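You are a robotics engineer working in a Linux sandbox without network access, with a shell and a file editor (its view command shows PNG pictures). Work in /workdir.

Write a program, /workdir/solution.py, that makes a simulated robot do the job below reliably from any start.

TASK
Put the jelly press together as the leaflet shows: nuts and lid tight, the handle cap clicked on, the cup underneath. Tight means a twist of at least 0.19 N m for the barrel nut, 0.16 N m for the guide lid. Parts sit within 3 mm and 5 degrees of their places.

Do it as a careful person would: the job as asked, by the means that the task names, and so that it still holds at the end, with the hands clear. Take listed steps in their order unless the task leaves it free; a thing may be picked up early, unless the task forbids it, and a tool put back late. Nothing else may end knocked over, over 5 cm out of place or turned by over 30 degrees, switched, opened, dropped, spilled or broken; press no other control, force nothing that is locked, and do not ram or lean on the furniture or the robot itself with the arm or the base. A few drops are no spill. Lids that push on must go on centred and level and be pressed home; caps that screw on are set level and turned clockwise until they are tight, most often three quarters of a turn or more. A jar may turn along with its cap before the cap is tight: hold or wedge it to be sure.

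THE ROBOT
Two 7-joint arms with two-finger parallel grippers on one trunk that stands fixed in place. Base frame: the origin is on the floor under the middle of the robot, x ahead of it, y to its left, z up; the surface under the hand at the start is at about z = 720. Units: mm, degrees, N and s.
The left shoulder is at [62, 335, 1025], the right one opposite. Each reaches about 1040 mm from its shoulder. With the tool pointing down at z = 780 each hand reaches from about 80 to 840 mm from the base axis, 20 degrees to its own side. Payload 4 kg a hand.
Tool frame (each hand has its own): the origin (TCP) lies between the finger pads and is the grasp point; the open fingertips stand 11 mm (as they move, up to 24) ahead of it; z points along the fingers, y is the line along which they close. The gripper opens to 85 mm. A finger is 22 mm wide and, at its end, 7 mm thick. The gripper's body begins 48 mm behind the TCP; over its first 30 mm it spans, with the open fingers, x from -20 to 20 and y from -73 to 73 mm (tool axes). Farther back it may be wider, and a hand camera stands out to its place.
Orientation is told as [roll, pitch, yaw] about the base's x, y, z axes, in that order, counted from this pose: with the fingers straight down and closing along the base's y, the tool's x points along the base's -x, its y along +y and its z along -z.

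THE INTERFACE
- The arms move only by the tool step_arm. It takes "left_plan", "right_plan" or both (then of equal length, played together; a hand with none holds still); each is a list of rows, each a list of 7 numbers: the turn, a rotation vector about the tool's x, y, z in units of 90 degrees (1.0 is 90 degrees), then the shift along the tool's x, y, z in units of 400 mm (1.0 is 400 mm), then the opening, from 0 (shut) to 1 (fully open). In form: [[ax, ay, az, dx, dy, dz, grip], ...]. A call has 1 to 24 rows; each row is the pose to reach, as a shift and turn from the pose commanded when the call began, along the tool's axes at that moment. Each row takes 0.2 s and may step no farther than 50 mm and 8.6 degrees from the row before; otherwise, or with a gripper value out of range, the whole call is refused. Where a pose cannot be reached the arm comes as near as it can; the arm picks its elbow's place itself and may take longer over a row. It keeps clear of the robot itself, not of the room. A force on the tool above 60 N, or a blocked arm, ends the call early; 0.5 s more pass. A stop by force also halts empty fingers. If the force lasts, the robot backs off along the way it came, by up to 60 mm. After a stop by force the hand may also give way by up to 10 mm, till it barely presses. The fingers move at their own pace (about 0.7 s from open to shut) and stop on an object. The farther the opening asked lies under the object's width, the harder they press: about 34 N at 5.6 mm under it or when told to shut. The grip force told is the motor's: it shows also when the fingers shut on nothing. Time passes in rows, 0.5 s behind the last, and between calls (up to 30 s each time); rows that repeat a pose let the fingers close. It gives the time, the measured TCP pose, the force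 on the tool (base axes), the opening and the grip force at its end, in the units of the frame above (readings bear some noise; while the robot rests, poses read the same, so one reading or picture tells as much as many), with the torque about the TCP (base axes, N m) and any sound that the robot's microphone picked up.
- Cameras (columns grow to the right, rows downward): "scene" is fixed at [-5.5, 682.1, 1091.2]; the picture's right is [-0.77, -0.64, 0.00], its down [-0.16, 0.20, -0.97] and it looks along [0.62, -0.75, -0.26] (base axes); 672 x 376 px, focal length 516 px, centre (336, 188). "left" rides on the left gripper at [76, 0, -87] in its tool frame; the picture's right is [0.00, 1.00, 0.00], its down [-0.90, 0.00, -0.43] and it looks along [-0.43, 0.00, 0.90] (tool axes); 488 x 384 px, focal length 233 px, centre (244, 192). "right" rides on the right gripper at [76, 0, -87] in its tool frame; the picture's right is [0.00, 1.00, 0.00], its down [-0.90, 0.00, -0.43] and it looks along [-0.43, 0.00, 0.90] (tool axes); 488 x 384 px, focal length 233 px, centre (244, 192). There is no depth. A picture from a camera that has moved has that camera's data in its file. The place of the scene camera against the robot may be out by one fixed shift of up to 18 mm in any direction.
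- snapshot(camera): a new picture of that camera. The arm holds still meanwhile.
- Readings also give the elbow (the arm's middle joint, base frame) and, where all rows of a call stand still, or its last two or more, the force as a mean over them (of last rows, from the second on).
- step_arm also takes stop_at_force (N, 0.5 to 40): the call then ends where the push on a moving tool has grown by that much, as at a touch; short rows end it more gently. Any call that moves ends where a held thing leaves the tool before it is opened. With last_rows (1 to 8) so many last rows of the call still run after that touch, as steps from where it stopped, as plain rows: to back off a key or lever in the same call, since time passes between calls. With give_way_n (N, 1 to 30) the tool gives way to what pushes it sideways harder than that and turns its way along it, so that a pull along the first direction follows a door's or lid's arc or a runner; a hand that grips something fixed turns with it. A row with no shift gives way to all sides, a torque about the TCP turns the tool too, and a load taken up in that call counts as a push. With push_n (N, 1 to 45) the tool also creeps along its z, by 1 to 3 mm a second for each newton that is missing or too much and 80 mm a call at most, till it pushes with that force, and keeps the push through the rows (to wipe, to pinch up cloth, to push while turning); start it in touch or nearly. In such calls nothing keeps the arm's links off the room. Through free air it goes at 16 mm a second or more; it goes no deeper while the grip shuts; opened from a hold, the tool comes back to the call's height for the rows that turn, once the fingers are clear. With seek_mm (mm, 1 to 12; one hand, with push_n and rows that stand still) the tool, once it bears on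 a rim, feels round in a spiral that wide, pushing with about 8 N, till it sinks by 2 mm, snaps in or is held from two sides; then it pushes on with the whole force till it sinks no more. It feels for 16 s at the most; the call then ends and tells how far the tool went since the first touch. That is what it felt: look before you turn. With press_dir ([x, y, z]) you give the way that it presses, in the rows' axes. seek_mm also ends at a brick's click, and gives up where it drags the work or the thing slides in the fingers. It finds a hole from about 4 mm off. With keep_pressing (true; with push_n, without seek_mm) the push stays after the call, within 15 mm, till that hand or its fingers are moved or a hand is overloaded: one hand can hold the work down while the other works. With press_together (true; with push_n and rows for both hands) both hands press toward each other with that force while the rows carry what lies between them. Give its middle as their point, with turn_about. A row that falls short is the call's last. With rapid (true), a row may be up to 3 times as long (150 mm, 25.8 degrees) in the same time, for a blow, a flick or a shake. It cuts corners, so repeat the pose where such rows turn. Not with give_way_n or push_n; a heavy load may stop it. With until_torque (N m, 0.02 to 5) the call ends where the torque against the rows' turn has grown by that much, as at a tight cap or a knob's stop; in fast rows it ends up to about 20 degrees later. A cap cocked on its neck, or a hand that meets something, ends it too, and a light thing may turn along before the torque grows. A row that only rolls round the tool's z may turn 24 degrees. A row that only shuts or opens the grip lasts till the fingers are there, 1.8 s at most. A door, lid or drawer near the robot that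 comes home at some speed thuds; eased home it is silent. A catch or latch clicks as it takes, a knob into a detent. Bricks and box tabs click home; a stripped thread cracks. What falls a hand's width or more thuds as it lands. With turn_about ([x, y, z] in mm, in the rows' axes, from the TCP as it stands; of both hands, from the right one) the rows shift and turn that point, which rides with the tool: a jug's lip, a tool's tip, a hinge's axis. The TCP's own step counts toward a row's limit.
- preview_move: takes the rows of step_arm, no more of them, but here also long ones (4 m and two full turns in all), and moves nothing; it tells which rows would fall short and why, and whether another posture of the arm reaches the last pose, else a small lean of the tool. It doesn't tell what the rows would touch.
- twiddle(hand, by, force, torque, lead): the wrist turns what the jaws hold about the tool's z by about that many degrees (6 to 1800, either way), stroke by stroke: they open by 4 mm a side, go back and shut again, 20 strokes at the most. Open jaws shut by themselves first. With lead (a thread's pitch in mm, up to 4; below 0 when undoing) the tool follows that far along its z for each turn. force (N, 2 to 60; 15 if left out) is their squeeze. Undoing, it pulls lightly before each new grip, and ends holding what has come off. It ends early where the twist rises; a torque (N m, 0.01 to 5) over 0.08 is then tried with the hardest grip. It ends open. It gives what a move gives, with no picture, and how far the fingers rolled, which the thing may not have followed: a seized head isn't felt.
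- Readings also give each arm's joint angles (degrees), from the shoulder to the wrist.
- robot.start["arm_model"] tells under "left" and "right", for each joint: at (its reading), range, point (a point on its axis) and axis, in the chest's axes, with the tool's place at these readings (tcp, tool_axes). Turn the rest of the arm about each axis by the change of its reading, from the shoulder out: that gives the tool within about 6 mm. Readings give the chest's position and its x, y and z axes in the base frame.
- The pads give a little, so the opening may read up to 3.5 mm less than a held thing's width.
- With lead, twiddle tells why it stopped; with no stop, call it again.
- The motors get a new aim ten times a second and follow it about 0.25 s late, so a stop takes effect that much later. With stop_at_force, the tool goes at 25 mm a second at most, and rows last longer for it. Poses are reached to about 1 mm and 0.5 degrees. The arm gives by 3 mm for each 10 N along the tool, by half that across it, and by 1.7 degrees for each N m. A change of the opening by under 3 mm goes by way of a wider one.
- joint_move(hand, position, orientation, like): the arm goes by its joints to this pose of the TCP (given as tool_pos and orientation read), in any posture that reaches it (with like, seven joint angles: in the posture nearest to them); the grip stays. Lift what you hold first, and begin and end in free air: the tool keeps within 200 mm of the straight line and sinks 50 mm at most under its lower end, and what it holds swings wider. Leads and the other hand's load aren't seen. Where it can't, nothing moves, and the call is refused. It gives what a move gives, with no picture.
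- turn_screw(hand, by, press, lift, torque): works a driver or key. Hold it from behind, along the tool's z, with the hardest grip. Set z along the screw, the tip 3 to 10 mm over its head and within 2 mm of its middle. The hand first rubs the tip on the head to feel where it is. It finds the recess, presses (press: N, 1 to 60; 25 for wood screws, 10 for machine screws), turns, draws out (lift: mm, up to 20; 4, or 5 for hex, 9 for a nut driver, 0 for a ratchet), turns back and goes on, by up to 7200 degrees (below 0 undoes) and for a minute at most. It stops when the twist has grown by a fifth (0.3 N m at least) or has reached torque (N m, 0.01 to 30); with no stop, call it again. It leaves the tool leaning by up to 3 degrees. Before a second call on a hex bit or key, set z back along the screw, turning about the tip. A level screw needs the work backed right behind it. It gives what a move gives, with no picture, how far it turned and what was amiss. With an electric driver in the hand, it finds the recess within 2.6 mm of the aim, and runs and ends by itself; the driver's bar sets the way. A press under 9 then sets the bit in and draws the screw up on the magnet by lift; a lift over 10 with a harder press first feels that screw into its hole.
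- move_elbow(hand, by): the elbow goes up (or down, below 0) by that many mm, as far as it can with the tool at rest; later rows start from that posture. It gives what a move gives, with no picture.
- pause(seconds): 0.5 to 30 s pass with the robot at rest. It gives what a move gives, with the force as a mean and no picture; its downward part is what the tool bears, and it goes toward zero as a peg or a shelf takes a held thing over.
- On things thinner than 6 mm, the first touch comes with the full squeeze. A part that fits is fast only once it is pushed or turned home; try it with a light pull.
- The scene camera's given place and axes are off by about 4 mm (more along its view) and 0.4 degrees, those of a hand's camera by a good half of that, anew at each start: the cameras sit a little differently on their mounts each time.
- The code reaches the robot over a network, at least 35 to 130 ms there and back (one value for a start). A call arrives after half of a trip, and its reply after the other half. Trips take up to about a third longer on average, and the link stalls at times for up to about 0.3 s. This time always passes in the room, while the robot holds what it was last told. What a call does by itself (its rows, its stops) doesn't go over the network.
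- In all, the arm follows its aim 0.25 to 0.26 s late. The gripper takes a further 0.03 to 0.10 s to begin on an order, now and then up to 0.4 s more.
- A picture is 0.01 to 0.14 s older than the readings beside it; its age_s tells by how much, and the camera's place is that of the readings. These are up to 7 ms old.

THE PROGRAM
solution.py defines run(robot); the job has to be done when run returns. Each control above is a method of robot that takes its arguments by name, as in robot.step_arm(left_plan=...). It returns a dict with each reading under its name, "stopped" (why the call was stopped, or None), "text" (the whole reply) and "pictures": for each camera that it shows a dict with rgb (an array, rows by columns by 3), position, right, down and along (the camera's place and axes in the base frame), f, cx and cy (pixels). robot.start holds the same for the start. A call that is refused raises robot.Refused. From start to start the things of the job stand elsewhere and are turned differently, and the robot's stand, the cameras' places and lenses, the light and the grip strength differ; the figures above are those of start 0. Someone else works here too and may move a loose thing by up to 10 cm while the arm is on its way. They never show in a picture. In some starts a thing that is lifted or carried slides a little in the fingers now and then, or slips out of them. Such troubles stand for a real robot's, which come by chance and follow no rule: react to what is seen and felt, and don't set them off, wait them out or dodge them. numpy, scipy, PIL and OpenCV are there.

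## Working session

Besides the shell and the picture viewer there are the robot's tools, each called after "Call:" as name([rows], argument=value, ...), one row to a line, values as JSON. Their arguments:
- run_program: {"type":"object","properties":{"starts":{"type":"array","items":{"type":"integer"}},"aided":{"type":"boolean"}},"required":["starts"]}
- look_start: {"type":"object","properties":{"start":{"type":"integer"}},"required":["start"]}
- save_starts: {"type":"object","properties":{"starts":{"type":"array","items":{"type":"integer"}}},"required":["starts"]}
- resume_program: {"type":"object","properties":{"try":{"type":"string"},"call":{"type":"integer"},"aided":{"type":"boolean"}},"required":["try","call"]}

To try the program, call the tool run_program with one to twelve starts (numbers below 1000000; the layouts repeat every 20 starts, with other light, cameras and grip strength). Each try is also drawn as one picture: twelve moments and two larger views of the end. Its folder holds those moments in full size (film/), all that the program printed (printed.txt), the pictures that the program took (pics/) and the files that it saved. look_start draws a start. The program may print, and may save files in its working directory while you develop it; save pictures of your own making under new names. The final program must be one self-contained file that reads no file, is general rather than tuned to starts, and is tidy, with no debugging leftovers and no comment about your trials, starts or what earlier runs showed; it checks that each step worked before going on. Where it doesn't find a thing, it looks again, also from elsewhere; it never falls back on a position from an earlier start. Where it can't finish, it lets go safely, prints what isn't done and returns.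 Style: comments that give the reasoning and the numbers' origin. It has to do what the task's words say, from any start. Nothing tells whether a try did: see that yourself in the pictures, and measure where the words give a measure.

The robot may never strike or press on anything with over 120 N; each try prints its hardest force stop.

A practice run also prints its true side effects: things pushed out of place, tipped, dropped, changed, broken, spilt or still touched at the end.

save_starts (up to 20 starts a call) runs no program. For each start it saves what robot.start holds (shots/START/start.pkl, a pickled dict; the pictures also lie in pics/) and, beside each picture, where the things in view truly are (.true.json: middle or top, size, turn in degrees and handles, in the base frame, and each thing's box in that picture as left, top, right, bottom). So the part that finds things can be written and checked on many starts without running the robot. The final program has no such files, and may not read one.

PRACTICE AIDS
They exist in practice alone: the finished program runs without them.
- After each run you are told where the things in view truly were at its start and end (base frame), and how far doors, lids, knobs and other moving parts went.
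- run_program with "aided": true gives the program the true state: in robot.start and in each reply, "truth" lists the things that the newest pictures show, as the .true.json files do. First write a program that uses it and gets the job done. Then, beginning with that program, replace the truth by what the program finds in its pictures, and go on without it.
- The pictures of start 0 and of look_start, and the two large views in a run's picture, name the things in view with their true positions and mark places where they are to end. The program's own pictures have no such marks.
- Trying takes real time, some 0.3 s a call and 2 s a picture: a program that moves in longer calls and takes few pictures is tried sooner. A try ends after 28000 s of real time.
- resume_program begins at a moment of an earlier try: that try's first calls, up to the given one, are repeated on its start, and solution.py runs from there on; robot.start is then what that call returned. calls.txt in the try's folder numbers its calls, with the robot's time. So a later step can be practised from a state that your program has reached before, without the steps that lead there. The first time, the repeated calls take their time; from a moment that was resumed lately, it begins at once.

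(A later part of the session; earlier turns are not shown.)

View /tmp/s150_0.png

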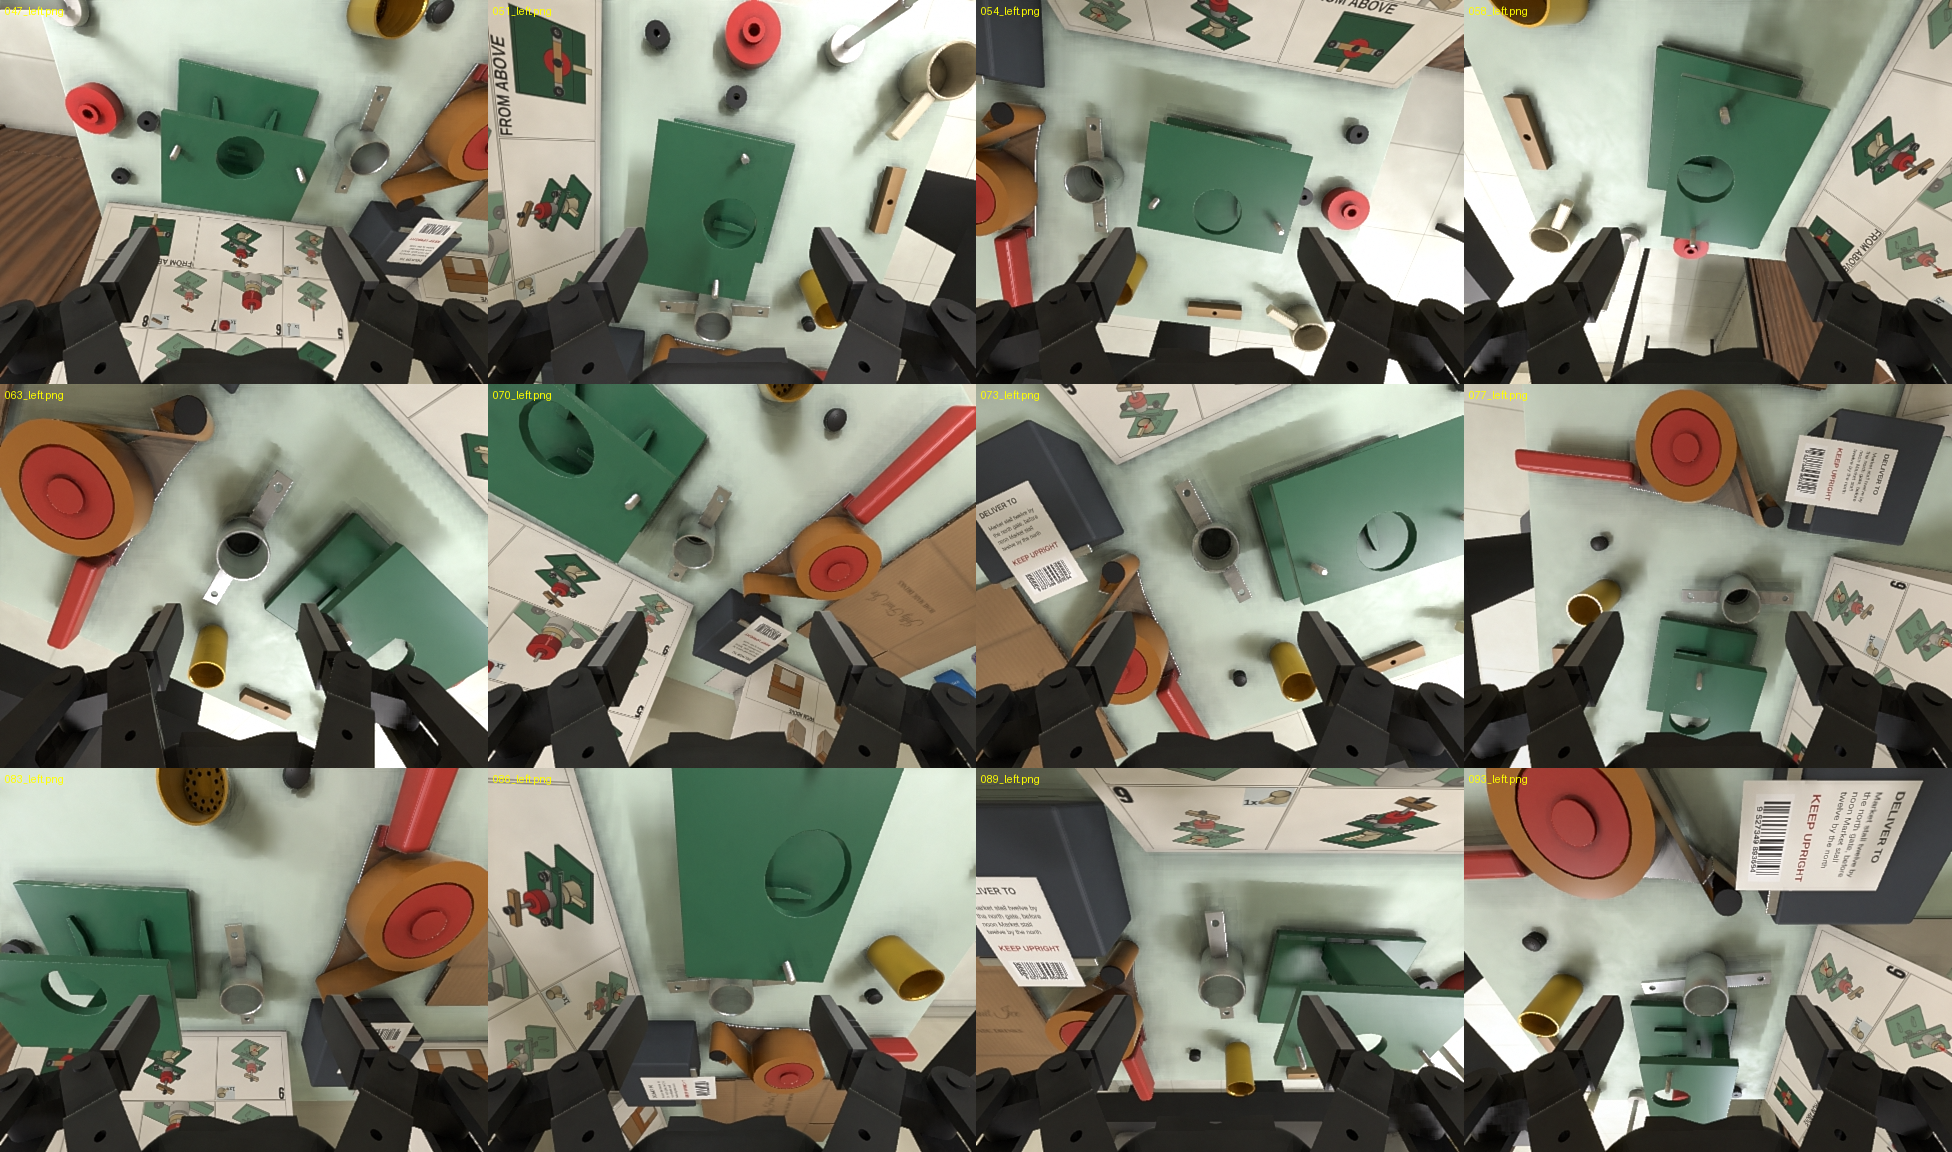

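View /tmp/s150_1.png

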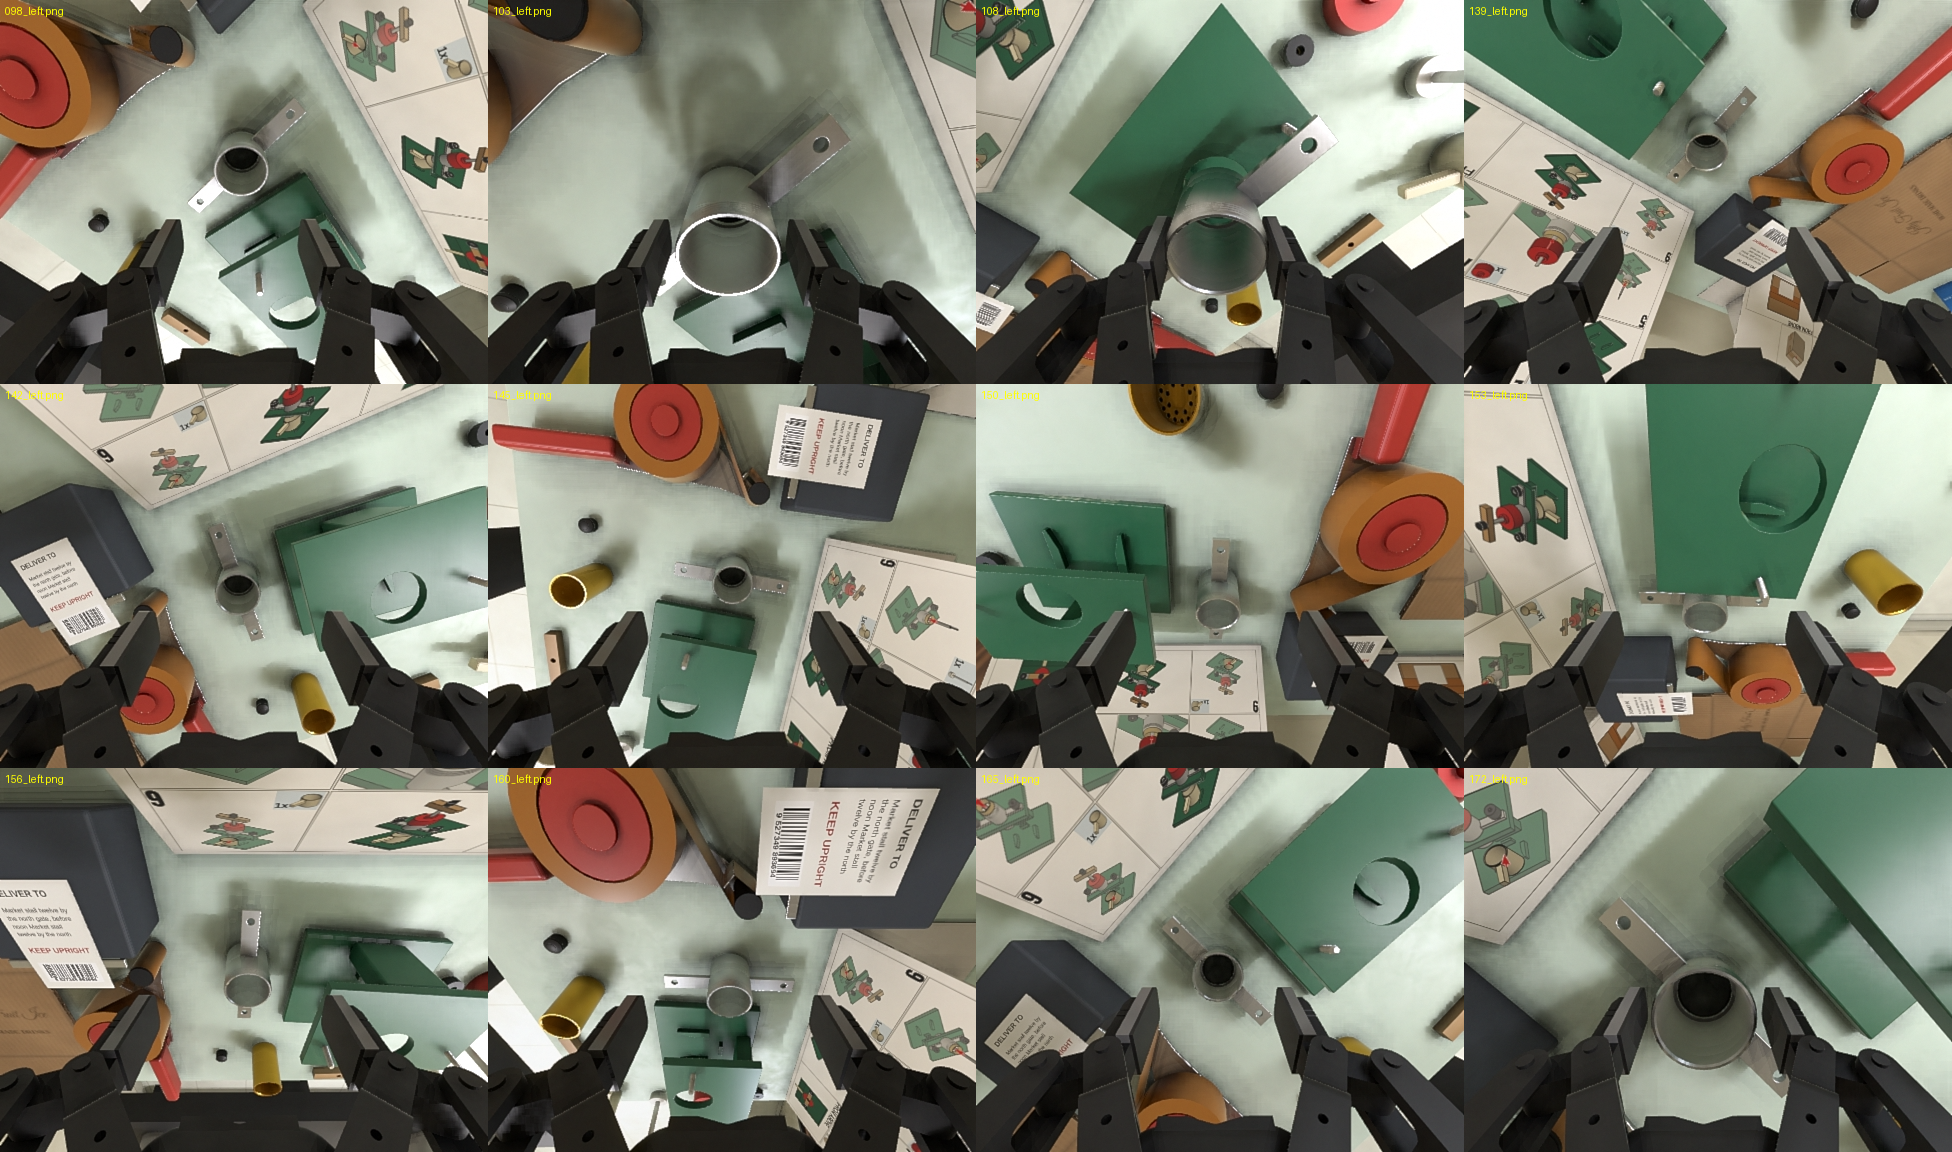

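```bash
cd /workdir && python3 - <<'E'
from PIL import Image, ImageDraw
import glob,os
names=['177_left','190_left','210_right','222_right','318_right','430_right']
W,H=488,384
im=Image.new('RGB',(int(W*1.3)*3,int(H*1.3)*2))
for i,n in enumerate(names):
    p=Image.open(f'runs/032_start150/pics/{n}.png').convert('RGB').resize((int(W*1.3),int(H*1.3)),Image.LANCZOS); ImageDraw.Draw(p).text((5,5),n,fill=(255,255,0))
    im.paste(p,((i%3)*int(W*1.3),(i//3)*int(H*1.3)))
im.save('/tmp/s150_2.png')
E
sed -n 278,298p src/h_job.py; cat src/g_scene.py
```

```text
        self.doubt = blend(plan.held.pose, plan.part.pose, 0.4).p       # a loss is noticed some way after it
        if plan.arm.opening < 1 and plan.arm.width > 3 and not plan.in_fingers:
            # Still held, but by another of its widths, so it has slid by up to a pad's length.
            plan.in_hand = plan.arm.pose.inv() @ plan.held.pose.raised(-38)
            plan.hold = Hold(plan.in_hand.inv(), plan.arm.width)
        if plan.in_fingers:
            try:
                for pose in reversed(plan.trail):
                    check(plan.arm.move(plan.tool(pose), 8), f'drawing the {plan.part.kind} back')
                plan.way, plan.trail = [plan.part.pose.raised(SET_DOWN)], []
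                self.set_down(plan)
                return self.lose(plan.part)     # to be found anew, in case it was taken the wrong way up
            except Trouble as trouble:
                print(trouble)
        if plan.in_fingers:
            plan.arm.move(plan.arm.aim.at_height(TABLE_Z), 4, stop_at_force=3)
        if plan.arm.opening < 1:
            self.release(plan)


# ---------------------------------------------------------------- the job


# ---------------------------------------------------------------- what stands where

def check(stopped, doing):
    if stopped:
        raise Trouble(f'{doing}: {stopped}')


class Scene:
    """What is known to stand where, and the looking and the free moves that go with it."""

    def __init__(self, robot):
        self.link = Link(robot)
        self.arms = [Arm(self.link, 'left'), Arm(self.link, 'right')]
        self.busy = None                # the arm at work; the other one is parked
        self.stand, self.loose, self.built = None, [], []
        self.room = self.likely_room = Heights()
        self.first_spots = None         # where the things stood when they were first seen
        self.palette = None
        self.surveyed = False           # whether the stand's place can be relied on
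        self.doubt = None               # a spot where a part went missing or something went wrong

    def things(self, but=None):
        return [thing for thing in [self.stand, *self.loose, *self.built] if thing and thing is not but]

    def missing(self):
        kinds = [step.kind for step in STEPS]
        for thing in self.loose + self.built:
            kinds.remove(thing.kind)
        return kinds

    def look(self, arm):
        reply = self.link.call('snapshot', camera=arm.side)
        keep(self, arm, reply)  #D
        return View(reply['pictures'][arm.side], arm)

    def way_to(self, arm, goal, opening):
        """Empty fingers pass over the tallest loose part wherever it stands, since somebody may move it,
        and over a part that was lost as if it stood on the top plate."""
        tops = [SHAPES[step.kind].high[2] for step in STEPS[len(self.built):]]
        tops += [PLATE_TOP + SHAPES[kind].high[2] for kind in self.missing() if self.palette]
        heights, body = Heights(self.likely_room, self.things()), hand_points(opening)
        line = [arm.aim] + arm.path(arm.aim, goal, 20.0, arm.way_round(arm.aim, goal))
        return arm.route(line, body, max([70, *tops]) + 25, lambda poses: heights.lift_needed(poses, body, MARGIN))

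    def travel(self, arm, goal, opening=FULL_OPEN):
        """Takes an empty hand to the goal, or as far down toward it as there is room."""
        check(arm.follow(self.way_to(arm, goal, opening), opening), 'on the way')

    def park(self, arm):
        """Above the leaflet's top, out of the other arm's way, and so far out that the upper arm still leans ahead."""
        goal = tool_pose((440, 480 * arm.sign, 1080), -90 * arm.sign)
        if arm.twisted:
            above = arm.within_reach(arm.aim.at_height(goal.p[2]))
            for _ in range(6):      # with a joint at its end, the arm only gains some 30 mm a try
                if arm.pose.p[2] < above.p[2] - 30:
                    arm.follow(self.way_to(arm, above, FULL_OPEN), FULL_OPEN)
            if arm.pose.p[2] < above.p[2] - 30:
                raise Trouble(f'the {arm.side} arm cannot rise')
            try:
                arm.untwist(goal)
            except Trouble as refusal:      # the posture is only awkward, so the work can go on in it
                print(refusal)
        if norm(arm.pose.p - goal.p) > 30:
            self.travel(arm, goal)

    def use(self, arm):
        self.park(self.arms[arm is self.arms[0]])
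        if arm.twisted:
            self.park(arm)
        self.busy = arm

    def arm_for(self, spot):
        """The arm at work if it reaches high over the spot with ease, else the nearer one."""
        pose = tool_pose((*spot[:2], TABLE_Z + 250), 0)
        return min(self.arms, key=lambda arm: max(arm.stretch(pose), 695) - 0.1 * (arm is self.busy))

    def overview(self, arm):
        """Two views from 350 mm above the table, which cover what the arm reaches on its side."""
        self.use(arm)
        views = []
        for x, y, yaw in ((390, 130, 15), (570, 175, 25)):
            self.travel(arm, tool_pose((x, 50 + arm.sign * y, 1070), arm.sign * yaw))
            views.append(self.look(arm))
        return views

    def look_round(self, arm, centre, sides=4, along=None):
        """Views of a spot from all sides, at changing heights and leans so that they also tell the camera's error.
        Given a direction to look along, they are taken from lower down and farther out."""
        self.use(arm)
        views, bearing = [], arm.bearing(tool_pose(centre, 0))
        first, stations = 180 / sides, ((30, 230, -12), (30, 190, 10), (30, 230, 10), (30, 190, -12))
        if along is not None:
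            first = np.clip(arm.sign * (along - bearing) % 90, 15, 75)
            stations = [(95, centre[2] - TABLE_Z + 100, -10)] * 4
        for k, (out, height, pitch) in enumerate(stations[:sides]):
            yaw = bearing + arm.sign * (first + k * 360 / sides)
            goal = tool_pose(upright(*centre[:2], TABLE_Z, yaw).out((-out, 0, height)), yaw, pitch)
            for _ in range(3):      # drawn toward the shoulder, it may have to rise again
                goal = arm.within_reach(goal.at_height(self.way_to(arm, goal, FULL_OPEN)[-1].p[2]))
            arm.follow(self.way_to(arm, goal, FULL_OPEN), FULL_OPEN)       # a view from short of the goal will do too
            views.append(self.look(arm))
        return views

    def survey(self):
        """Finds the stand from above, then looks round it with both hands for the parts and for the room."""
        left, right = self.arms
        self.surveyed = False
        views = self.overview(left) + self.overview(right)
        found = Overhead(views, TABLE_Z, (520, 50), 360).candidates('stand', 4)
        for stand in found:
            fit(stand, views, reaches=(8, 6, 4, 3, 2))
        stand = max(found, key=lambda stand: match(stand, views))
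        note('stand', [round(match(s, views), 2) for s in found], stand.pose.p, stand.pose.yaw)  #D
        self.move_stand(stand)
        views += self.look_round(right, stand.pose.p) + self.look_round(left, stand.pose.p)
        stand = Thing('stand', stand.pose)
        fit(stand, views, self.built, reaches=(6, 4, 3, 2, 1.5), calibrate=self.arms)
        note('stand', round(match(stand, views, self.built), 2), off_truth(stand), [a.mount.round(2) for a in self.arms])  #D
        if match(stand, views, self.built) < 0.4:
            raise Trouble('the stand was not found')
        self.move_stand(stand)
        if self.palette is None:
            self.find_first(views)
            self.room, self.likely_room = map_room(views, self.things())
        self.surveyed = True
        return views

    def move_stand(self, stand):
        """The stand isn't fixed to the table; what is built on it goes along."""
        for thing in self.built:
            thing.pose = stand.pose @ self.stand.pose.inv() @ thing.pose
        self.stand = stand

    def check_stand(self, views, held=()):
        """A single view gives the stand to about 1.2 mm, so only a greater shift of a stud is taken as a move."""
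        stand, others = Thing('stand', self.stand.pose), [*held, *self.built, *self.loose]
        fit(stand, views, others, reaches=(6, 4, 3, 2, 1.5))
        studs = [(-STUD_X, 0, 0), (STUD_X, 0, 0)]
        shift = np.linalg.norm(stand.pose.out(studs) - self.stand.pose.out(studs), axis=1).max()
        note('  stand', round(match(stand, views, others), 2), round(shift, 1), off_truth(stand), 'was', off_truth(self.stand))  #D
        if match(stand, views, others) < 0.4:
            self.surveyed = False
            raise Trouble('the stand is no longer where it was')
        if shift > 2:
            self.move_stand(stand)

    def accept(self, scored):
        """Takes the best of the scored poses as those of the missing parts."""
        for score, thing in sorted(scored, key=lambda pair: -pair[0]):
            if score > 0.31 and thing.kind in self.missing() and not any(map(thing.overlaps, self.things())):
                self.loose.append(thing)
                note('found', thing.kind, round(score, 2), thing.pose.p.round(), 'axis', thing.pose.R[:, 2].round(2), off_truth(thing), 'next', [(round(s, 2), t.pose.R[:, 2].round(1).tolist()) for s, t in sorted(scored, key=lambda pair: -pair[0]) if t.kind == thing.kind and t.pose.R[:, 2] @ thing.pose.R[:, 2] < 0.7][:1])  #D

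    def find_first(self, views):
        """At first, everything stands upright on the table; this is also when the parts' colours are learnt."""
        overhead = Overhead(views, TABLE_Z, self.stand.pose.p, 380, behind=[self.stand])
        guesses = [thing for kind in sorted(set(self.missing())) for thing in overhead.candidates(kind, 5)]
        for thing in guesses:
            fit(thing, views, [self.stand], reaches=(4, 2.5, 1.5))
        self.accept([(match(thing, views, [self.stand]), thing) for thing in guesses])
        self.first_spots = np.array([thing.middle for thing in self.things()])
        self.palette = Palette(views, self.things())

    def score(self, thing, views):
        """Edges count most, colours weed out look-alikes, and in doubt a part is taken as still upright."""
        known = self.things()
        if any(map(thing.overlaps, known)):
            return 0.0
        score = match(thing, views, known) * math.sqrt(self.palette.likeness(thing, views, known))
        score += 0 if thing.fallen else 0.03
        if thing.kind == 'cap' and abs(thing.pose.R[2, 2]) < 0.3:
            score *= 1.17       # blur makes its square side look round
        if thing.kind in ('basket', 'nut', 'cap') and score > 0.2:
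            score *= 1 + 2 * right_way_round(thing, views, known)
        return score

    def find_again(self, views, centre, half, laid=None):
        """A missing part may have been moved, or have fallen any way up onto the table, the stand or the lid."""
        levels = [(0, centre, half), (BASE_TOP, self.stand.pose.p, 90), (PLATE_TOP, self.stand.pose.p, 90)]
        levels += [(LID_TOP, thing.pose.p, 30) for thing in self.built if thing.kind == 'lid']
        for kind in sorted(self.missing(), key=lambda kind: -SHAPES[kind].radius):
            known, weights, rests = self.things(), [self.palette.near(kind, view) for view in views], []
            for level, around, reach in levels:
                overhead = Overhead(views, TABLE_Z + level, around, reach, weights=weights)
                if not level:       # the robot's own body and the things round the work have look-alikes
                    overhead.ruled_out = self.likely_room.off_bare_table(overhead.xy) > 20
                guesses = [overhead.candidates(kind, 3, *rest) for rest in ((0, 0), *FALLEN[kind])]
                for thing in itertools.chain(*guesses):
                    if self.palette.likeness(thing, views, known) > 0.25:
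                        fit(thing, views, known, reaches=(4, 2.5, 1.5))
                        rests.append((self.score(thing, views), thing, overhead.table))
            rests.sort(key=lambda rest: -rest[0])
            scored = [rest[:2] for rest in rests]
            for enough in (0.75, 0.45, 0.45):       # unless one is plainly right, it may lean on something near one
                if rests and max(score for score, _ in scored) < enough:
                    _, rest, level = rests[0]
                    scored += self.leaning_near(rest, level, views)
                    rests = [other for other in rests if norm(other[1].middle - rest.middle) > 25]
            if laid:        # a lying part looks much the same either way round, so the way that it was laid down counts
                scored = [(score + 0.08 * (thing.pose.R[:, 2] @ laid.R[:, 2] > 0.8), thing) for score, thing in scored]
            self.accept(scored)

    def leaning_near(self, rest, level, views):
        """Scored poses for a part that is roughly there; they have to be clearly better than a plain way to rest."""
        known = self.things()
        clearest = sorted(views, key=lambda v: -len(v.colours(rest, known)) / norm(v.camera().p - rest.middle))[:4]
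        weights = [self.palette.near(rest.kind, view) for view in clearest]
        guesses = any_way_up(rest.kind, rest.middle, level, clearest, weights, 10)
        guesses.append(Thing(rest.kind, rest.pose))
        for guess in guesses:
            fit(guess, clearest, known, (8, 8, 8, 15, 15, 15), guess.pose.R, (6, 5, 4, 3, 2, 1.5, 1.5))
            if guess.kind == 'bar' and guess.pose.R[2, 2] < 0:      # either face of it may be its top
                guess.pose = guess.pose @ Pose(2 * guess.shape.middle, about('x', 180))
        # A fit that has drifted into the air has only caught other things' edges.
        return [(self.score(guess, views) - 0.06, guess) for guess in guesses if abs(guess.lowest - level) < 25]

    def look_close(self, part, laid=None):
        """Finds a part anew in four low views, two of them along its axis."""
        x, y, _ = part.pose.R[:, 2]
        views = self.look_round(self.arm_for(part.middle), part.middle, along=math.degrees(math.atan2(y, x)))
        self.loose.remove(part)
        self.check_loose(views)
        self.find_again(views, part.middle, 110, laid)
        # Steel may show weakly, but that will do where the views before have found it as well.
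        if part.kind in self.missing() and self.score(part, views) > 0.22:
            self.loose.append(part)

    def lose(self, part):
        self.loose.remove(part)
        self.doubt = part.pose.p

    def still_there(self, part, view, limit):
        """Fits a loose part anew in a view; if it is not there, it is struck off the known things."""
        seen = Thing(part.kind, part.pose)
        if part.fallen and len(view.outline(seen, self.things(part))[0]) < len(part.shape.points) / 4:
            note('  out of sight')  #D
            return      # a hand that leans far has it out of sight
        fit(seen, [view], self.things(part), reaches=(5, 3, 2, 1.5))
        score = match(seen, [view], self.things(part))
        note('  sees', part.kind, round(score, 2), (seen.pose.p - part.pose.p).round(1), off_truth(seen))  #D
        if score < 0.25 or norm(seen.pose.p - part.pose.p) > limit:
            self.lose(part)
            raise Trouble(f'the {part.kind} is no longer where it was')
        part.pose = seen.pose

    def check_loose(self, views, but=None):
        """Strikes off the loose parts whose places are in plain sight and do not show them."""
        for part in [part for part in self.loose if part is not but]:
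            seen, others = Thing(part.kind, part.pose), self.things(part)
            if sum(len(view.outline(seen, others)[0]) for view in views) > 30:
                fit(seen, views, others, reaches=(3, 2))
                if match(seen, views, others) < 0.22:
                    note('  gone', part.kind, round(match(seen, views, others), 2), off_truth(part))  #D
                    self.lose(part)
```

View /tmp/s150_2.png

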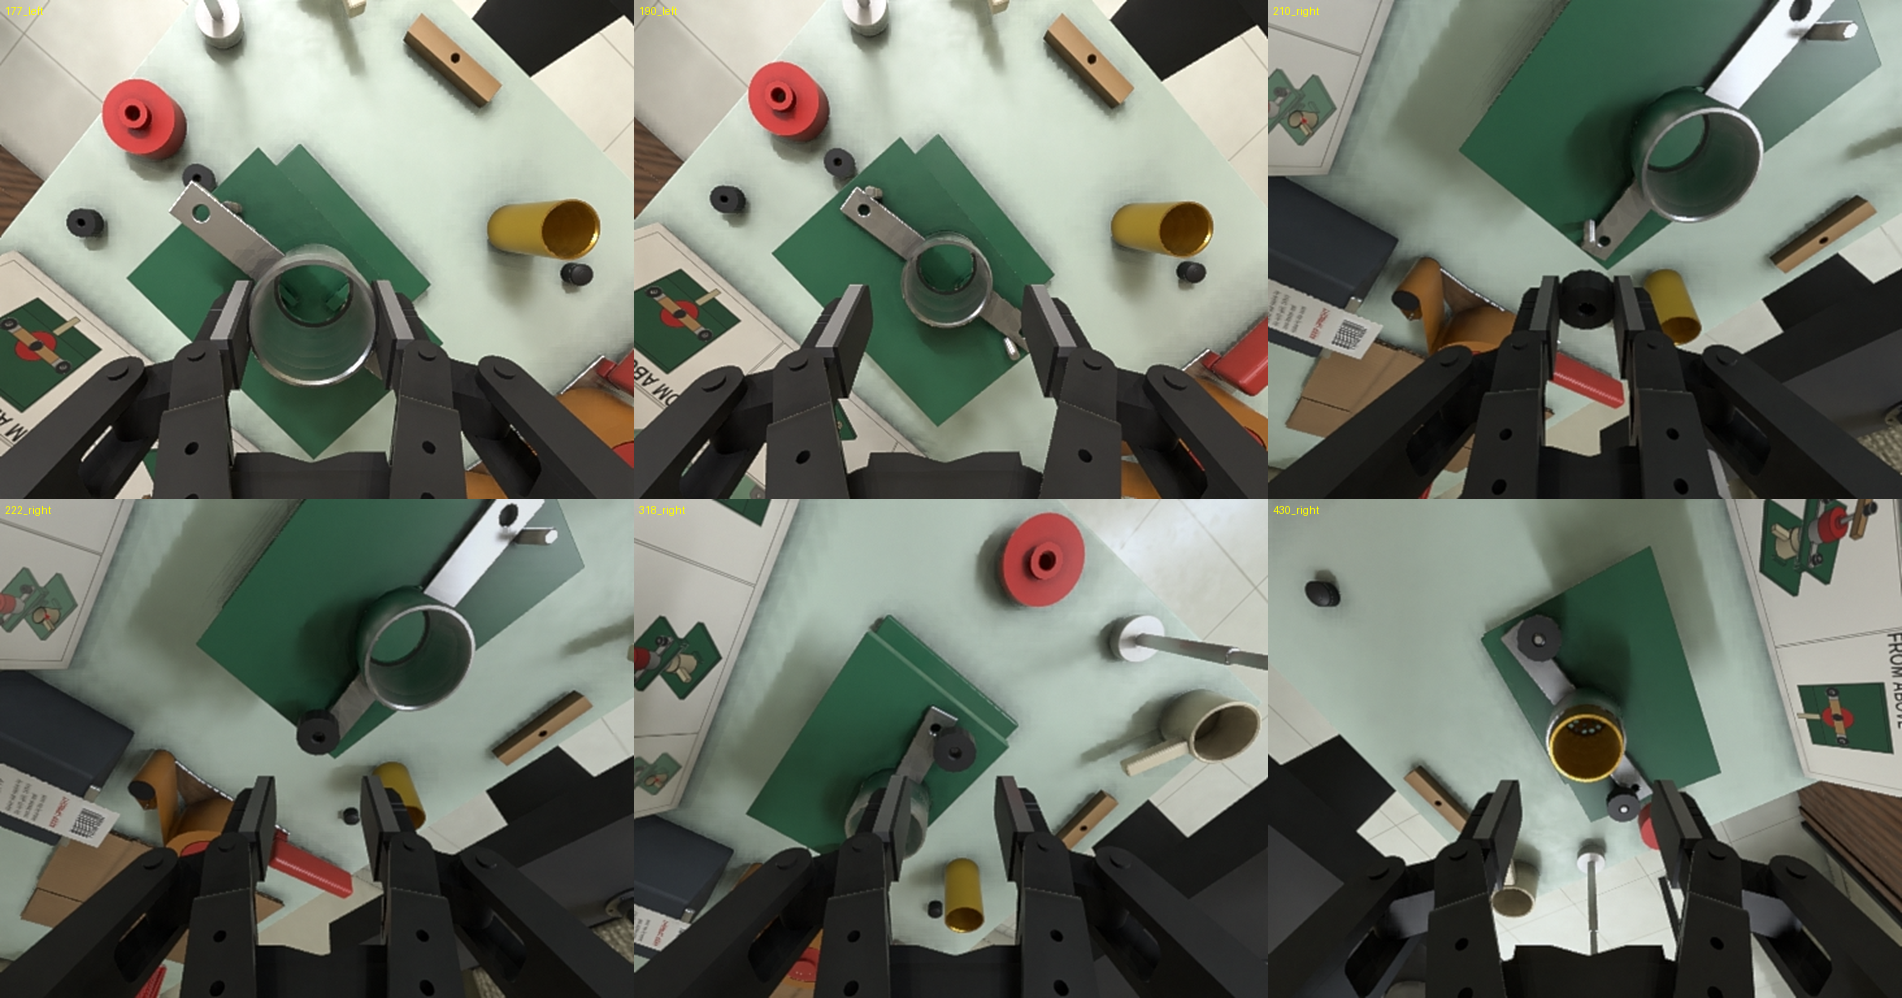

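```bash
cd /workdir && cat src/d_vision.py src/z_debug.py
```

```text
# ---------------------------------------------------------------- seeing

def sample(image, uv, how=cv2.INTER_LINEAR):
    uv = np.nan_to_num(uv).clip(-1e4, 1e4).astype(np.float32)
    if uv.ndim == 2:
        return sample(image, uv[:, None], how)[:, 0]
    return cv2.remap(image, uv[..., 0], uv[..., 1], how, borderMode=cv2.BORDER_CONSTANT)


def fill_hull(image, uv, value):
    cv2.fillConvexPoly(image, cv2.convexHull(uv.round().astype(np.int32)), value)


def edge_field(lab, blur=0.7):
    """Each pixel's edge as a vector at twice its angle, nearing length 1 for a clear edge whatever its
    contrast or sign. Grain is about 1 unit of Lab a pixel, so edges count from 2 on."""
    smooth = cv2.GaussianBlur(lab, (0, 0), blur)
    gx, gy = (cv2.Scharr(smooth, cv2.CV_32F, *d, scale=1 / 32) for d in ((1, 0), (0, 1)))
    xx, yy, xy = (gx * gx).sum(2), (gy * gy).sum(2), (gx * gy).sum(2)
    return np.dstack([xx - yy, 2 * xy]) / (xx + yy + 2.0 ** 2)[..., None]


def doubled(normals):
    x, y = normals.T
    return np.c_[x * x - y * y, 2 * x * y]


class View:
    """One picture of a hand's camera."""

    def __init__(self, picture, arm):
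        self.arm, self.tool, self.rgb = arm, arm.pose, np.ascontiguousarray(picture['rgb'], np.uint8)
        axes = np.array([picture['right'], picture['down'], picture['along']], float).T
        # The camera's place is taken from the tool's reading, since the moves are measured by that too.
        self.given = Pose(self.tool.out(arm.camera_at), Rot.from_matrix(axes).as_matrix())
        self.f, self.centre = picture['f'], np.array([picture['cx'], picture['cy']]) - 0.5
        self.lab = cv2.cvtColor(self.rgb.astype(np.float32) / 255, cv2.COLOR_RGB2Lab) * np.float32([1, 0.7, 0.7])
        self.field = edge_field(self.lab)
        # What the hand covers, with 5 pixels to spare for the camera's error on its mount.
        covered = np.zeros(self.rgb.shape[:2], np.uint8)
        for corners in finger_pieces(arm.width):
            fill_hull(covered, self.project(self.tool.out(corners)), 1)
        covered[[0, -1]] = covered[:, [0, -1]] = 1
        self.free = np.float32(1 - cv2.dilate(covered, np.ones((9, 9), np.uint8)))

    def camera(self):
        mount = self.arm.mount
        return self.given @ Pose(mount[:3], Rot.from_rotvec(mount[3:], degrees=True).as_matrix())

    def project(self, points, camera=None):
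        q = (camera or self.camera()).into(points)
        return self.centre + self.f * q[..., :2] / np.maximum(q[..., 2:], 1.0)

    def rays(self, uv):
        rays = np.c_[(uv - self.centre) / self.f, np.ones(len(uv))] @ self.camera().R.T
        return rays / np.linalg.norm(rays, axis=1)[:, None]

    def outline(self, thing, others=()):
        """The thing's edge points in sight: in its own frame, in the picture, and their normals there."""
        camera = self.camera()
        if sample(self.free, self.project(thing.pose.out(thing.shape.points[::7]), camera)).max() < 1:
            return np.zeros((0, 3)), np.zeros((0, 2)), np.zeros((0, 2))
        own, directions = thing.shape.outline(thing.pose.into(camera.p))
        points = thing.pose.out(own)
        uv = self.project(points, camera)
        along = self.project(thing.pose.out(own + 0.1 * directions), camera) - uv
        length = np.linalg.norm(along, axis=1)
        seen = (sample(self.free, uv) > 0.99) & (length > 0.01)
        for other in others:
            if other is not thing and seen.any():
                seen[seen] = ~other.hides(points[seen], camera.p)
        return own[seen], uv[seen], along[seen, ::-1] * [-1, 1] / length[seen, None]

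    def colours(self, thing, others=()):
        """What the picture shows where the thing should be in sight."""
        camera, points = self.camera(), thing.pose.out(thing.shape.core)
        uv = self.project(points, camera)
        seen = sample(self.free, uv) > 0.99
        for other in others:
            if other is not thing and seen.any():
                seen[seen] = ~other.hides(points[seen], camera.p)
        return sample(self.lab, uv)[seen]

    def find_edges(self, uv, normals, reach):
        """Looks along each normal for the strongest edge nearby; gives how far off it is and how strong."""
        steps = np.arange(-reach - 1, reach + 1.01, 0.25)
        lines = uv[:, None] + normals[:, None] * steps[:, None]
        sideways = normals[:, None, ::-1] * [-1, 1]
        profile = sum(sample(self.lab, lines + k * sideways, cv2.INTER_CUBIC) for k in (-1, 0, 1)) / 3
        slope = np.linalg.norm(profile[:, 4:] - profile[:, :-4], axis=2)
        before, here, after, steps = slope[:, :-2], slope[:, 1:-1], slope[:, 2:], steps[3:-3]
        peaks = np.where((here >= after) & (here > before), here, 0)
        at = np.arange(len(uv)), np.argmax(peaks * np.exp(-0.5 * (steps / (0.6 * reach)) ** 2), axis=1)
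        bend = np.minimum(before[at] - 2 * here[at] + after[at], -1e-6)
        return steps[at[1]] + 0.25 * np.clip(0.5 * (before[at] - after[at]) / bend, -1, 1), peaks[at]


def match(thing, views, others=()):
    """How well the pictures show the thing where it is thought to be: about 0.6 if they do, 0 to 0.2 if not."""
    total = count = 0
    for view in views:
        _, uv, normals = view.outline(thing, others)
        if len(uv):
            total += float((sample(view.field, uv) * doubled(normals)).sum())
            count += len(uv)
    return total / (count + 10)


def underside_mark(kind, view, uv):
    """Above 0 if an end that shows at these pixels (rings from its middle outward) looks like the part's underside."""
    if kind == 'basket':        # the holes in its floor give edges of 0.5; the far half of its mouth is smooth (0.17)
        return np.linalg.norm(sample(view.field, uv), axis=2).mean() - 0.33
    light = sample(view.lab, uv)[..., 0]
    # The cap's hole has under 0.35 of the light of the face round it, the middle of its dome over 0.6.
    return np.clip(0.5 - np.percentile(light[:2], 20) / max(1, np.median(light[3:])), -0.25, 0.25)


def right_way_round(part, views, others):
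    """The basket, the nuts and the cap have much the same outline from either end. Above 0 if what the views show
    of the ends fits the pose, below 0 if the part is the other way round."""
    if part.kind == 'nut':      # its brass collar has a yellow of 16 or more, the rest of it 3 or less
        knurl, collar = (Thing('nut', part.pose, Shape(solid)) for solid in part.shape.drawn[:2])
        yellow = np.concatenate([view.colours(collar, [knurl, *others])[:, 2] for view in views])
        return float(np.clip((yellow - 8) / 30, -0.25, 0.25).sum() / (len(yellow) + 50))
    basket, votes = part.kind == 'basket', [0.0]
    ring = np.array([about('z', yaw)[0] for yaw in range(0, 360, 15)])
    for view, (z, outward) in itertools.product(views, ((part.shape.low[2], -1), (part.shape.high[2], 1))):
        camera = view.camera().p
        eye = part.pose.into(camera) - z * UP
        radii, arc = (np.linspace(9.5, 15.5, 5), ring[ring @ eye < 0]) if basket else (np.linspace(1.4, 7, 5), ring)
        spots = part.pose.out(np.multiply.outer(radii, arc) + z * UP)
        uv = view.project(spots)
        facing = outward * eye[2] > 0.5 * norm(eye) and sample(view.free, uv).min() > 0.99
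        if facing and all(other.hides(spots[-1], camera).mean() < 0.3 for other in others):
            mark = underside_mark(part.kind, view, uv)
            # A plain dark face is no proof of the cap's top, as its side looks the same.
            votes.append(-outward * mark if basket or outward < 0 or mark > 0 else 0.0)
    note('    votes', np.round(votes[1:], 2), part.pose.R[:, 2].round(1))  #D
    return float(np.mean(votes))


class Palette:
    """For each kind of part, how much more a colour speaks for it than for anything else in the first pictures."""
    BIN, COUNT = np.array([5.0, 1.5, 1.5]), (21, 64, 64)

    def __init__(self, views, things):
        everything = self.spread([view.lab[view.free > 0][::5] for view in views])
        self.share, self.usual = {}, {}
        for kind in {thing.kind for thing in things}:
            own = self.spread([view.colours(thing, things) for view in views for thing in things if thing.kind == kind])
            self.share[kind] = own / (own + everything + 1e-6)
            self.usual[kind] = (own * self.share[kind]).sum()       # low for steel, which mirrors its surroundings

    def bins(self, lab):
        return tuple(np.moveaxis(np.clip(lab / self.BIN + [0, 32, 32], 0, np.array(self.COUNT) - 1).astype(int), -1, 0))

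    def spread(self, samples):
        counts = np.zeros(self.COUNT)
        np.add.at(counts, self.bins(np.vstack(samples)), 1)
        return gaussian_filter(counts / max(1, counts.sum()), 1, mode='nearest')

    def likeness(self, thing, views, others=()):
        """Near 1 if the pictures have the thing's colours where it is thought to be, near 0 if not."""
        if thing.kind not in self.share:
            return 1.0
        shares = self.share[thing.kind][self.bins(np.vstack([view.colours(thing, others) for view in views]))]
        return min(1.0, shares.sum() / (len(shares) + 10) / self.usual[thing.kind])

    def near(self, kind, view):
        """How well each pixel, or one beside it, goes with the kind."""
        if kind not in self.share:
            return view.free
        shares = np.float32(self.share[kind][self.bins(view.lab)])
        return cv2.dilate(cv2.blur(shares, (3, 3)), np.ones((7, 7), np.uint8))


ON_TABLE = (30, 30, 0, 0, 0, 30)         # how far a fit may shift (mm) and turn (degrees) a thing that stands
MOUNT_ERROR = (1.5, 1.5, 3.0, 0.2, 0.2, 0.2)    # the task's figures for the hands' cameras


def fit(thing, views, others=(), freedom=ON_TABLE, axes=np.eye(3), reaches=(4, 3, 2, 1.5, 1.5), calibrate=()):
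    """Moves the thing along and about the axes until its edges lie on the pictures' edges (robust least
    squares). The cameras of the arms in calibrate are moved on their mounts along with it."""
    start = thing.pose
    pivot = start.out(thing.shape.middle * [0, 0, 1])
    spread = np.concatenate([freedom, *[MOUNT_ERROR for _ in calibrate]]).astype(float)
    free = np.flatnonzero(spread)
    x = np.concatenate([np.zeros(6), *[arm.mount for arm in calibrate]])

    def place(x):
        turn = Rot.from_rotvec(axes @ x[3:6], degrees=True).as_matrix()
        thing.pose = Pose(pivot + turn @ (start.p - pivot) + axes @ x[:3], turn @ start.R)
        for k, arm in enumerate(calibrate, 1):
            arm.mount = x[6 * k:6 * k + 6].copy()

    def errors(x, found):
        place(x)
        return np.concatenate([((view.project(thing.pose.out(own)) - uv) * normals).sum(1)
                               for view, own, uv, normals in found])

    for reach in reaches:
        found, trust = [], []
        for view in views:
            own, uv, normals = view.outline(thing, others)
            if len(own):
                off, strength = view.find_edges(uv, normals, reach)
                found.append((view, own, uv + normals * off[:, None], normals))
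                trust.append(np.clip((strength - 1.5) / 7, 0, 1))
        if not found:
            return
        trust, error = np.concatenate(trust), errors(x, found)
        slopes = np.array([(errors(x + 0.01 * np.eye(len(x))[k], found) - error) / 0.01 for k in free]).T
        prior, step = 1 / spread[free] ** 2, np.zeros(len(free))
        for _ in range(5):
            weighted = slopes.T * trust / (1 + ((error + slopes @ step) / (0.25 * reach)) ** 2)
            step = -np.linalg.solve(weighted @ slopes + np.diag(prior), weighted @ error + prior * x[free])
        x[free] += step
        place(x)


def any_way_up(kind, spot, level, views, weights, count):
    """The likeliest poses of a part that leans on something within 24 mm of a spot, with its lowest point on the
    level. Its outline is tried in turns about 20 degrees apart, against edges that are blurred to match."""
    shifts = np.array(list(itertools.product(range(-24, 25, 4), range(-24, 25, 4), (0, 4))))
    fields = [cv2.GaussianBlur(view.field * weight[..., None], (0, 0), 1.5) for view, weight in zip(views, weights)]
    moves = [view.project(spot + shifts) - view.project(spot) for view in views]

    def best(turns):
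        found = []
        for R in turns:
            thing, total, points = Thing(kind, resting(kind, R, *spot[:2], level)), np.zeros(len(shifts)), 10
            for view, field, move in zip(views, fields, moves):
                _, uv, normals = view.outline(thing)
                if len(uv):
                    total += np.tensordot(sample(field, uv + move[:, None]), doubled(normals), 2)
                    points += len(uv)
            found.append((total.max() / points, Thing(kind, thing.pose.shifted(shifts[np.argmax(total)]))))
        return [thing for _, thing in sorted(found, key=lambda pair: -pair[0])[:count]]

    guesses = best(Rot.random(300, 0).as_matrix())
    if kind in REPEATS:     # with its axis about right, it is turned round that, and end over end
        rolls = [about('x', roll) for roll in range(0, 180, 8)] if kind == 'bar' else \
            [about('x', over) @ about('z', yaw) for over in (0, 180) for yaw in range(0, REPEATS[kind], 15)]
        guesses = best(guess.pose.R @ roll for guess in guesses for roll in rolls)
    return guesses


class Overhead:
    """Pictures laid onto level planes over a piece of the table. Edges that truly lie at a plane's height
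    fall on each other there from all views, so a rim of known size and height stands out."""
    CELL = 2.0

    def __init__(self, views, table, centre, half, behind=(), weights=None):
        self.views, self.table, self.behind, self.fields = views, table, behind, {}
        self.weights = weights or [view.free for view in views]
        across = np.arange(-half, half + 1, self.CELL)
        self.xy = np.dstack(np.meshgrid(centre[0] + across, centre[1] + across))
        self.ruled_out = np.zeros(self.xy.shape[:2], bool)      # where no candidates are wanted

    def layers(self, height):
        """Each view laid onto the plane, with where it sees the plane."""
        points = np.dstack([self.xy, np.full(self.xy.shape[:2], self.table + height)])
        for view, weight in zip(self.views, self.weights):
            free = view.free.copy()
            for thing in self.behind:
                for solid in thing.shape.solids:
                    fill_hull(free, view.project(thing.pose.out(Shape.edges(solid, None)[0])), 0)
            uv = view.project(points)
            yield sample(view.lab, uv), cv2.erode(sample(free, uv), np.ones((3, 3), np.uint8)), sample(weight, uv)

    def field(self, height):
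        if height not in self.fields:
            total = count = 0
            for lab, seen, weight in self.layers(height):
                total, count = total + edge_field(lab, 0.5) * (seen * weight)[..., None], count + seen
            self.fields[height] = total / (count + 0.7)[..., None]
        return self.fields[height]

    def candidates(self, kind, count, lean=0, spin=0):
        """The likeliest places of a thing that rests so, by the level edges that it shows from above."""
        shape, R = SHAPES[kind], about('x', lean) @ about('z', spin)
        rest = resting(kind, R, 0, 0, 0)
        own, directions = shape.outline(rest.into(1e4 * UP))
        points, directions = rest.out(own), directions @ R.T
        level = (np.abs(directions[:, 2]) < 0.7) & (points[:, 2] > 4)
        points, directions = points[level], directions[level]
        heights = 3 * np.round(points[:, 2] / 3)
        size = math.ceil(np.linalg.norm(points[:, :2], axis=1).max() / self.CELL) + 1
        yaws = np.arange(0, 360 if lean % 180 else REPEATS.get(kind, 1), 4 if kind == 'stand' else 6)
        best, best_yaw = np.full(self.xy.shape[:2], -np.inf), np.zeros(self.xy.shape[:2])
        for yaw in yaws:
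            score, turn = 0, about('z', yaw)[:2, :2].T
            for height in np.unique(heights):
                u, v = (points[heights == height, :2] @ turn / self.CELL + size).round().astype(int).T
                for channel, weights in enumerate(-doubled(directions[heights == height, :2] @ turn).T):
                    kernel = np.zeros((2 * size + 1,) * 2, np.float32)
                    np.add.at(kernel, (v, u), weights)
                    edges = self.field(height)[..., channel]
                    score = score + cv2.filter2D(edges, -1, kernel, borderType=cv2.BORDER_CONSTANT)
            best_yaw[score > best] = yaw
            best = np.maximum(best, score)
        best[self.ruled_out], found = -np.inf, []
        for _ in range(count):
            at = np.unravel_index(np.argmax(best), best.shape)
            if best[at] == -np.inf:
                break
            found.append(Thing(kind, resting(kind, about('z', best_yaw[at]) @ R, *self.xy[at], self.table)))
            if lean == 90:      # from above, the bulk of a lying part looks much the same either way round
                bulk = Pose(found[-1].pose.out(UP * (shape.drawn[0][-2] + shape.drawn[0][-1]) / 2))
                found.append(Thing(kind, bulk @ upright(0, 0, 0, 180) @ bulk.inv() @ found[-1].pose))
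            best[np.linalg.norm(self.xy - self.xy[at], axis=2) < 14] = -np.inf
        return found


# dev only
import pickle, traceback, re
DEV = {'truth': {}, 'views': [], 'log': None}
KIND = {'press stand': 'stand', 'catch cup': 'cup', 'press barrel': 'barrel', 'pierced basket': 'basket', 'plunger': 'plunger', 'handle bar': 'bar', 'barrel nut': 'nut', 'guide lid': 'lid', 'handle cap': 'cap'}
def begin(job):
    DEV['job'] = job; DEV['log'] = open('log.txt', 'w', buffering=1); np.set_printoptions(suppress=True, linewidth=250)
def note(*a):
    if DEV['log']: print('%5.0f' % DEV['job'].link.last['time'], *a, file=DEV['log'])
def keep(job, arm, reply):
    T = reply.get('truth') or []
    for k in set(t['name'] for t in T):
        new = [t for t in T if t['name'] == k]
        old = [t for t in DEV['truth'].get(k, []) if all(norm(np.subtract(t['centre'], n['centre'])) > 8 for n in new)]
        DEV['truth'][k] = new + (old[:3] if k == 'barrel nut' else [])
    DEV['views'].append(dict(side=arm.side, p=arm.pose.p, R=arm.pose.R, width=arm.width, camera_at=arm.camera_at, mount=arm.mount.copy(), truth=T, time=job.link.last['time'],
                             things=[(t.kind, t.pose.p, t.pose.R) for t in job.things()]))
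    note('   pic', len(DEV['views']) - 1)
def off_truth(thing):
    T = [t for k, v in DEV['truth'].items() if KIND.get(k) == thing.kind for t in v]
    if not T: return ''
    own = {'stand': (0, 10, 59.5), 'cup': (0, -26.7, 21), 'barrel': (0, 0, 30), 'nut': (0, 0, 8), 'basket': (0, 0, 33.5), 'plunger': (0, 0, 64.5), 'lid': (0, 0, 16), 'bar': (0, 0, 7), 'cap': (0, 0, 8)}[thing.kind]
    c = thing.pose.out(own); t = min(T, key=lambda t: norm(c - t['centre']))
    r = REPEATS.get(thing.kind)
    return 'err%s' % (c - t['centre']).round(1) + (' yaw%.1f' % ((thing.pose.yaw - t['yaw'] + r / 2) % r - r / 2) if r else '') + (' tilt%s' % t['tilt'] if t['tilt'] else '')
def finish(job):
    note('END', len(job.built), traceback.format_exc() if sys.exc_info()[0] else '')
    pickle.dump(DEV['views'], open('views.pkl', 'wb'))
import sys
_work0 = Job.work
def work0(job):
    begin(job)
    try: return _work0(job)
    finally: finish(job)
Job.work = work0
```

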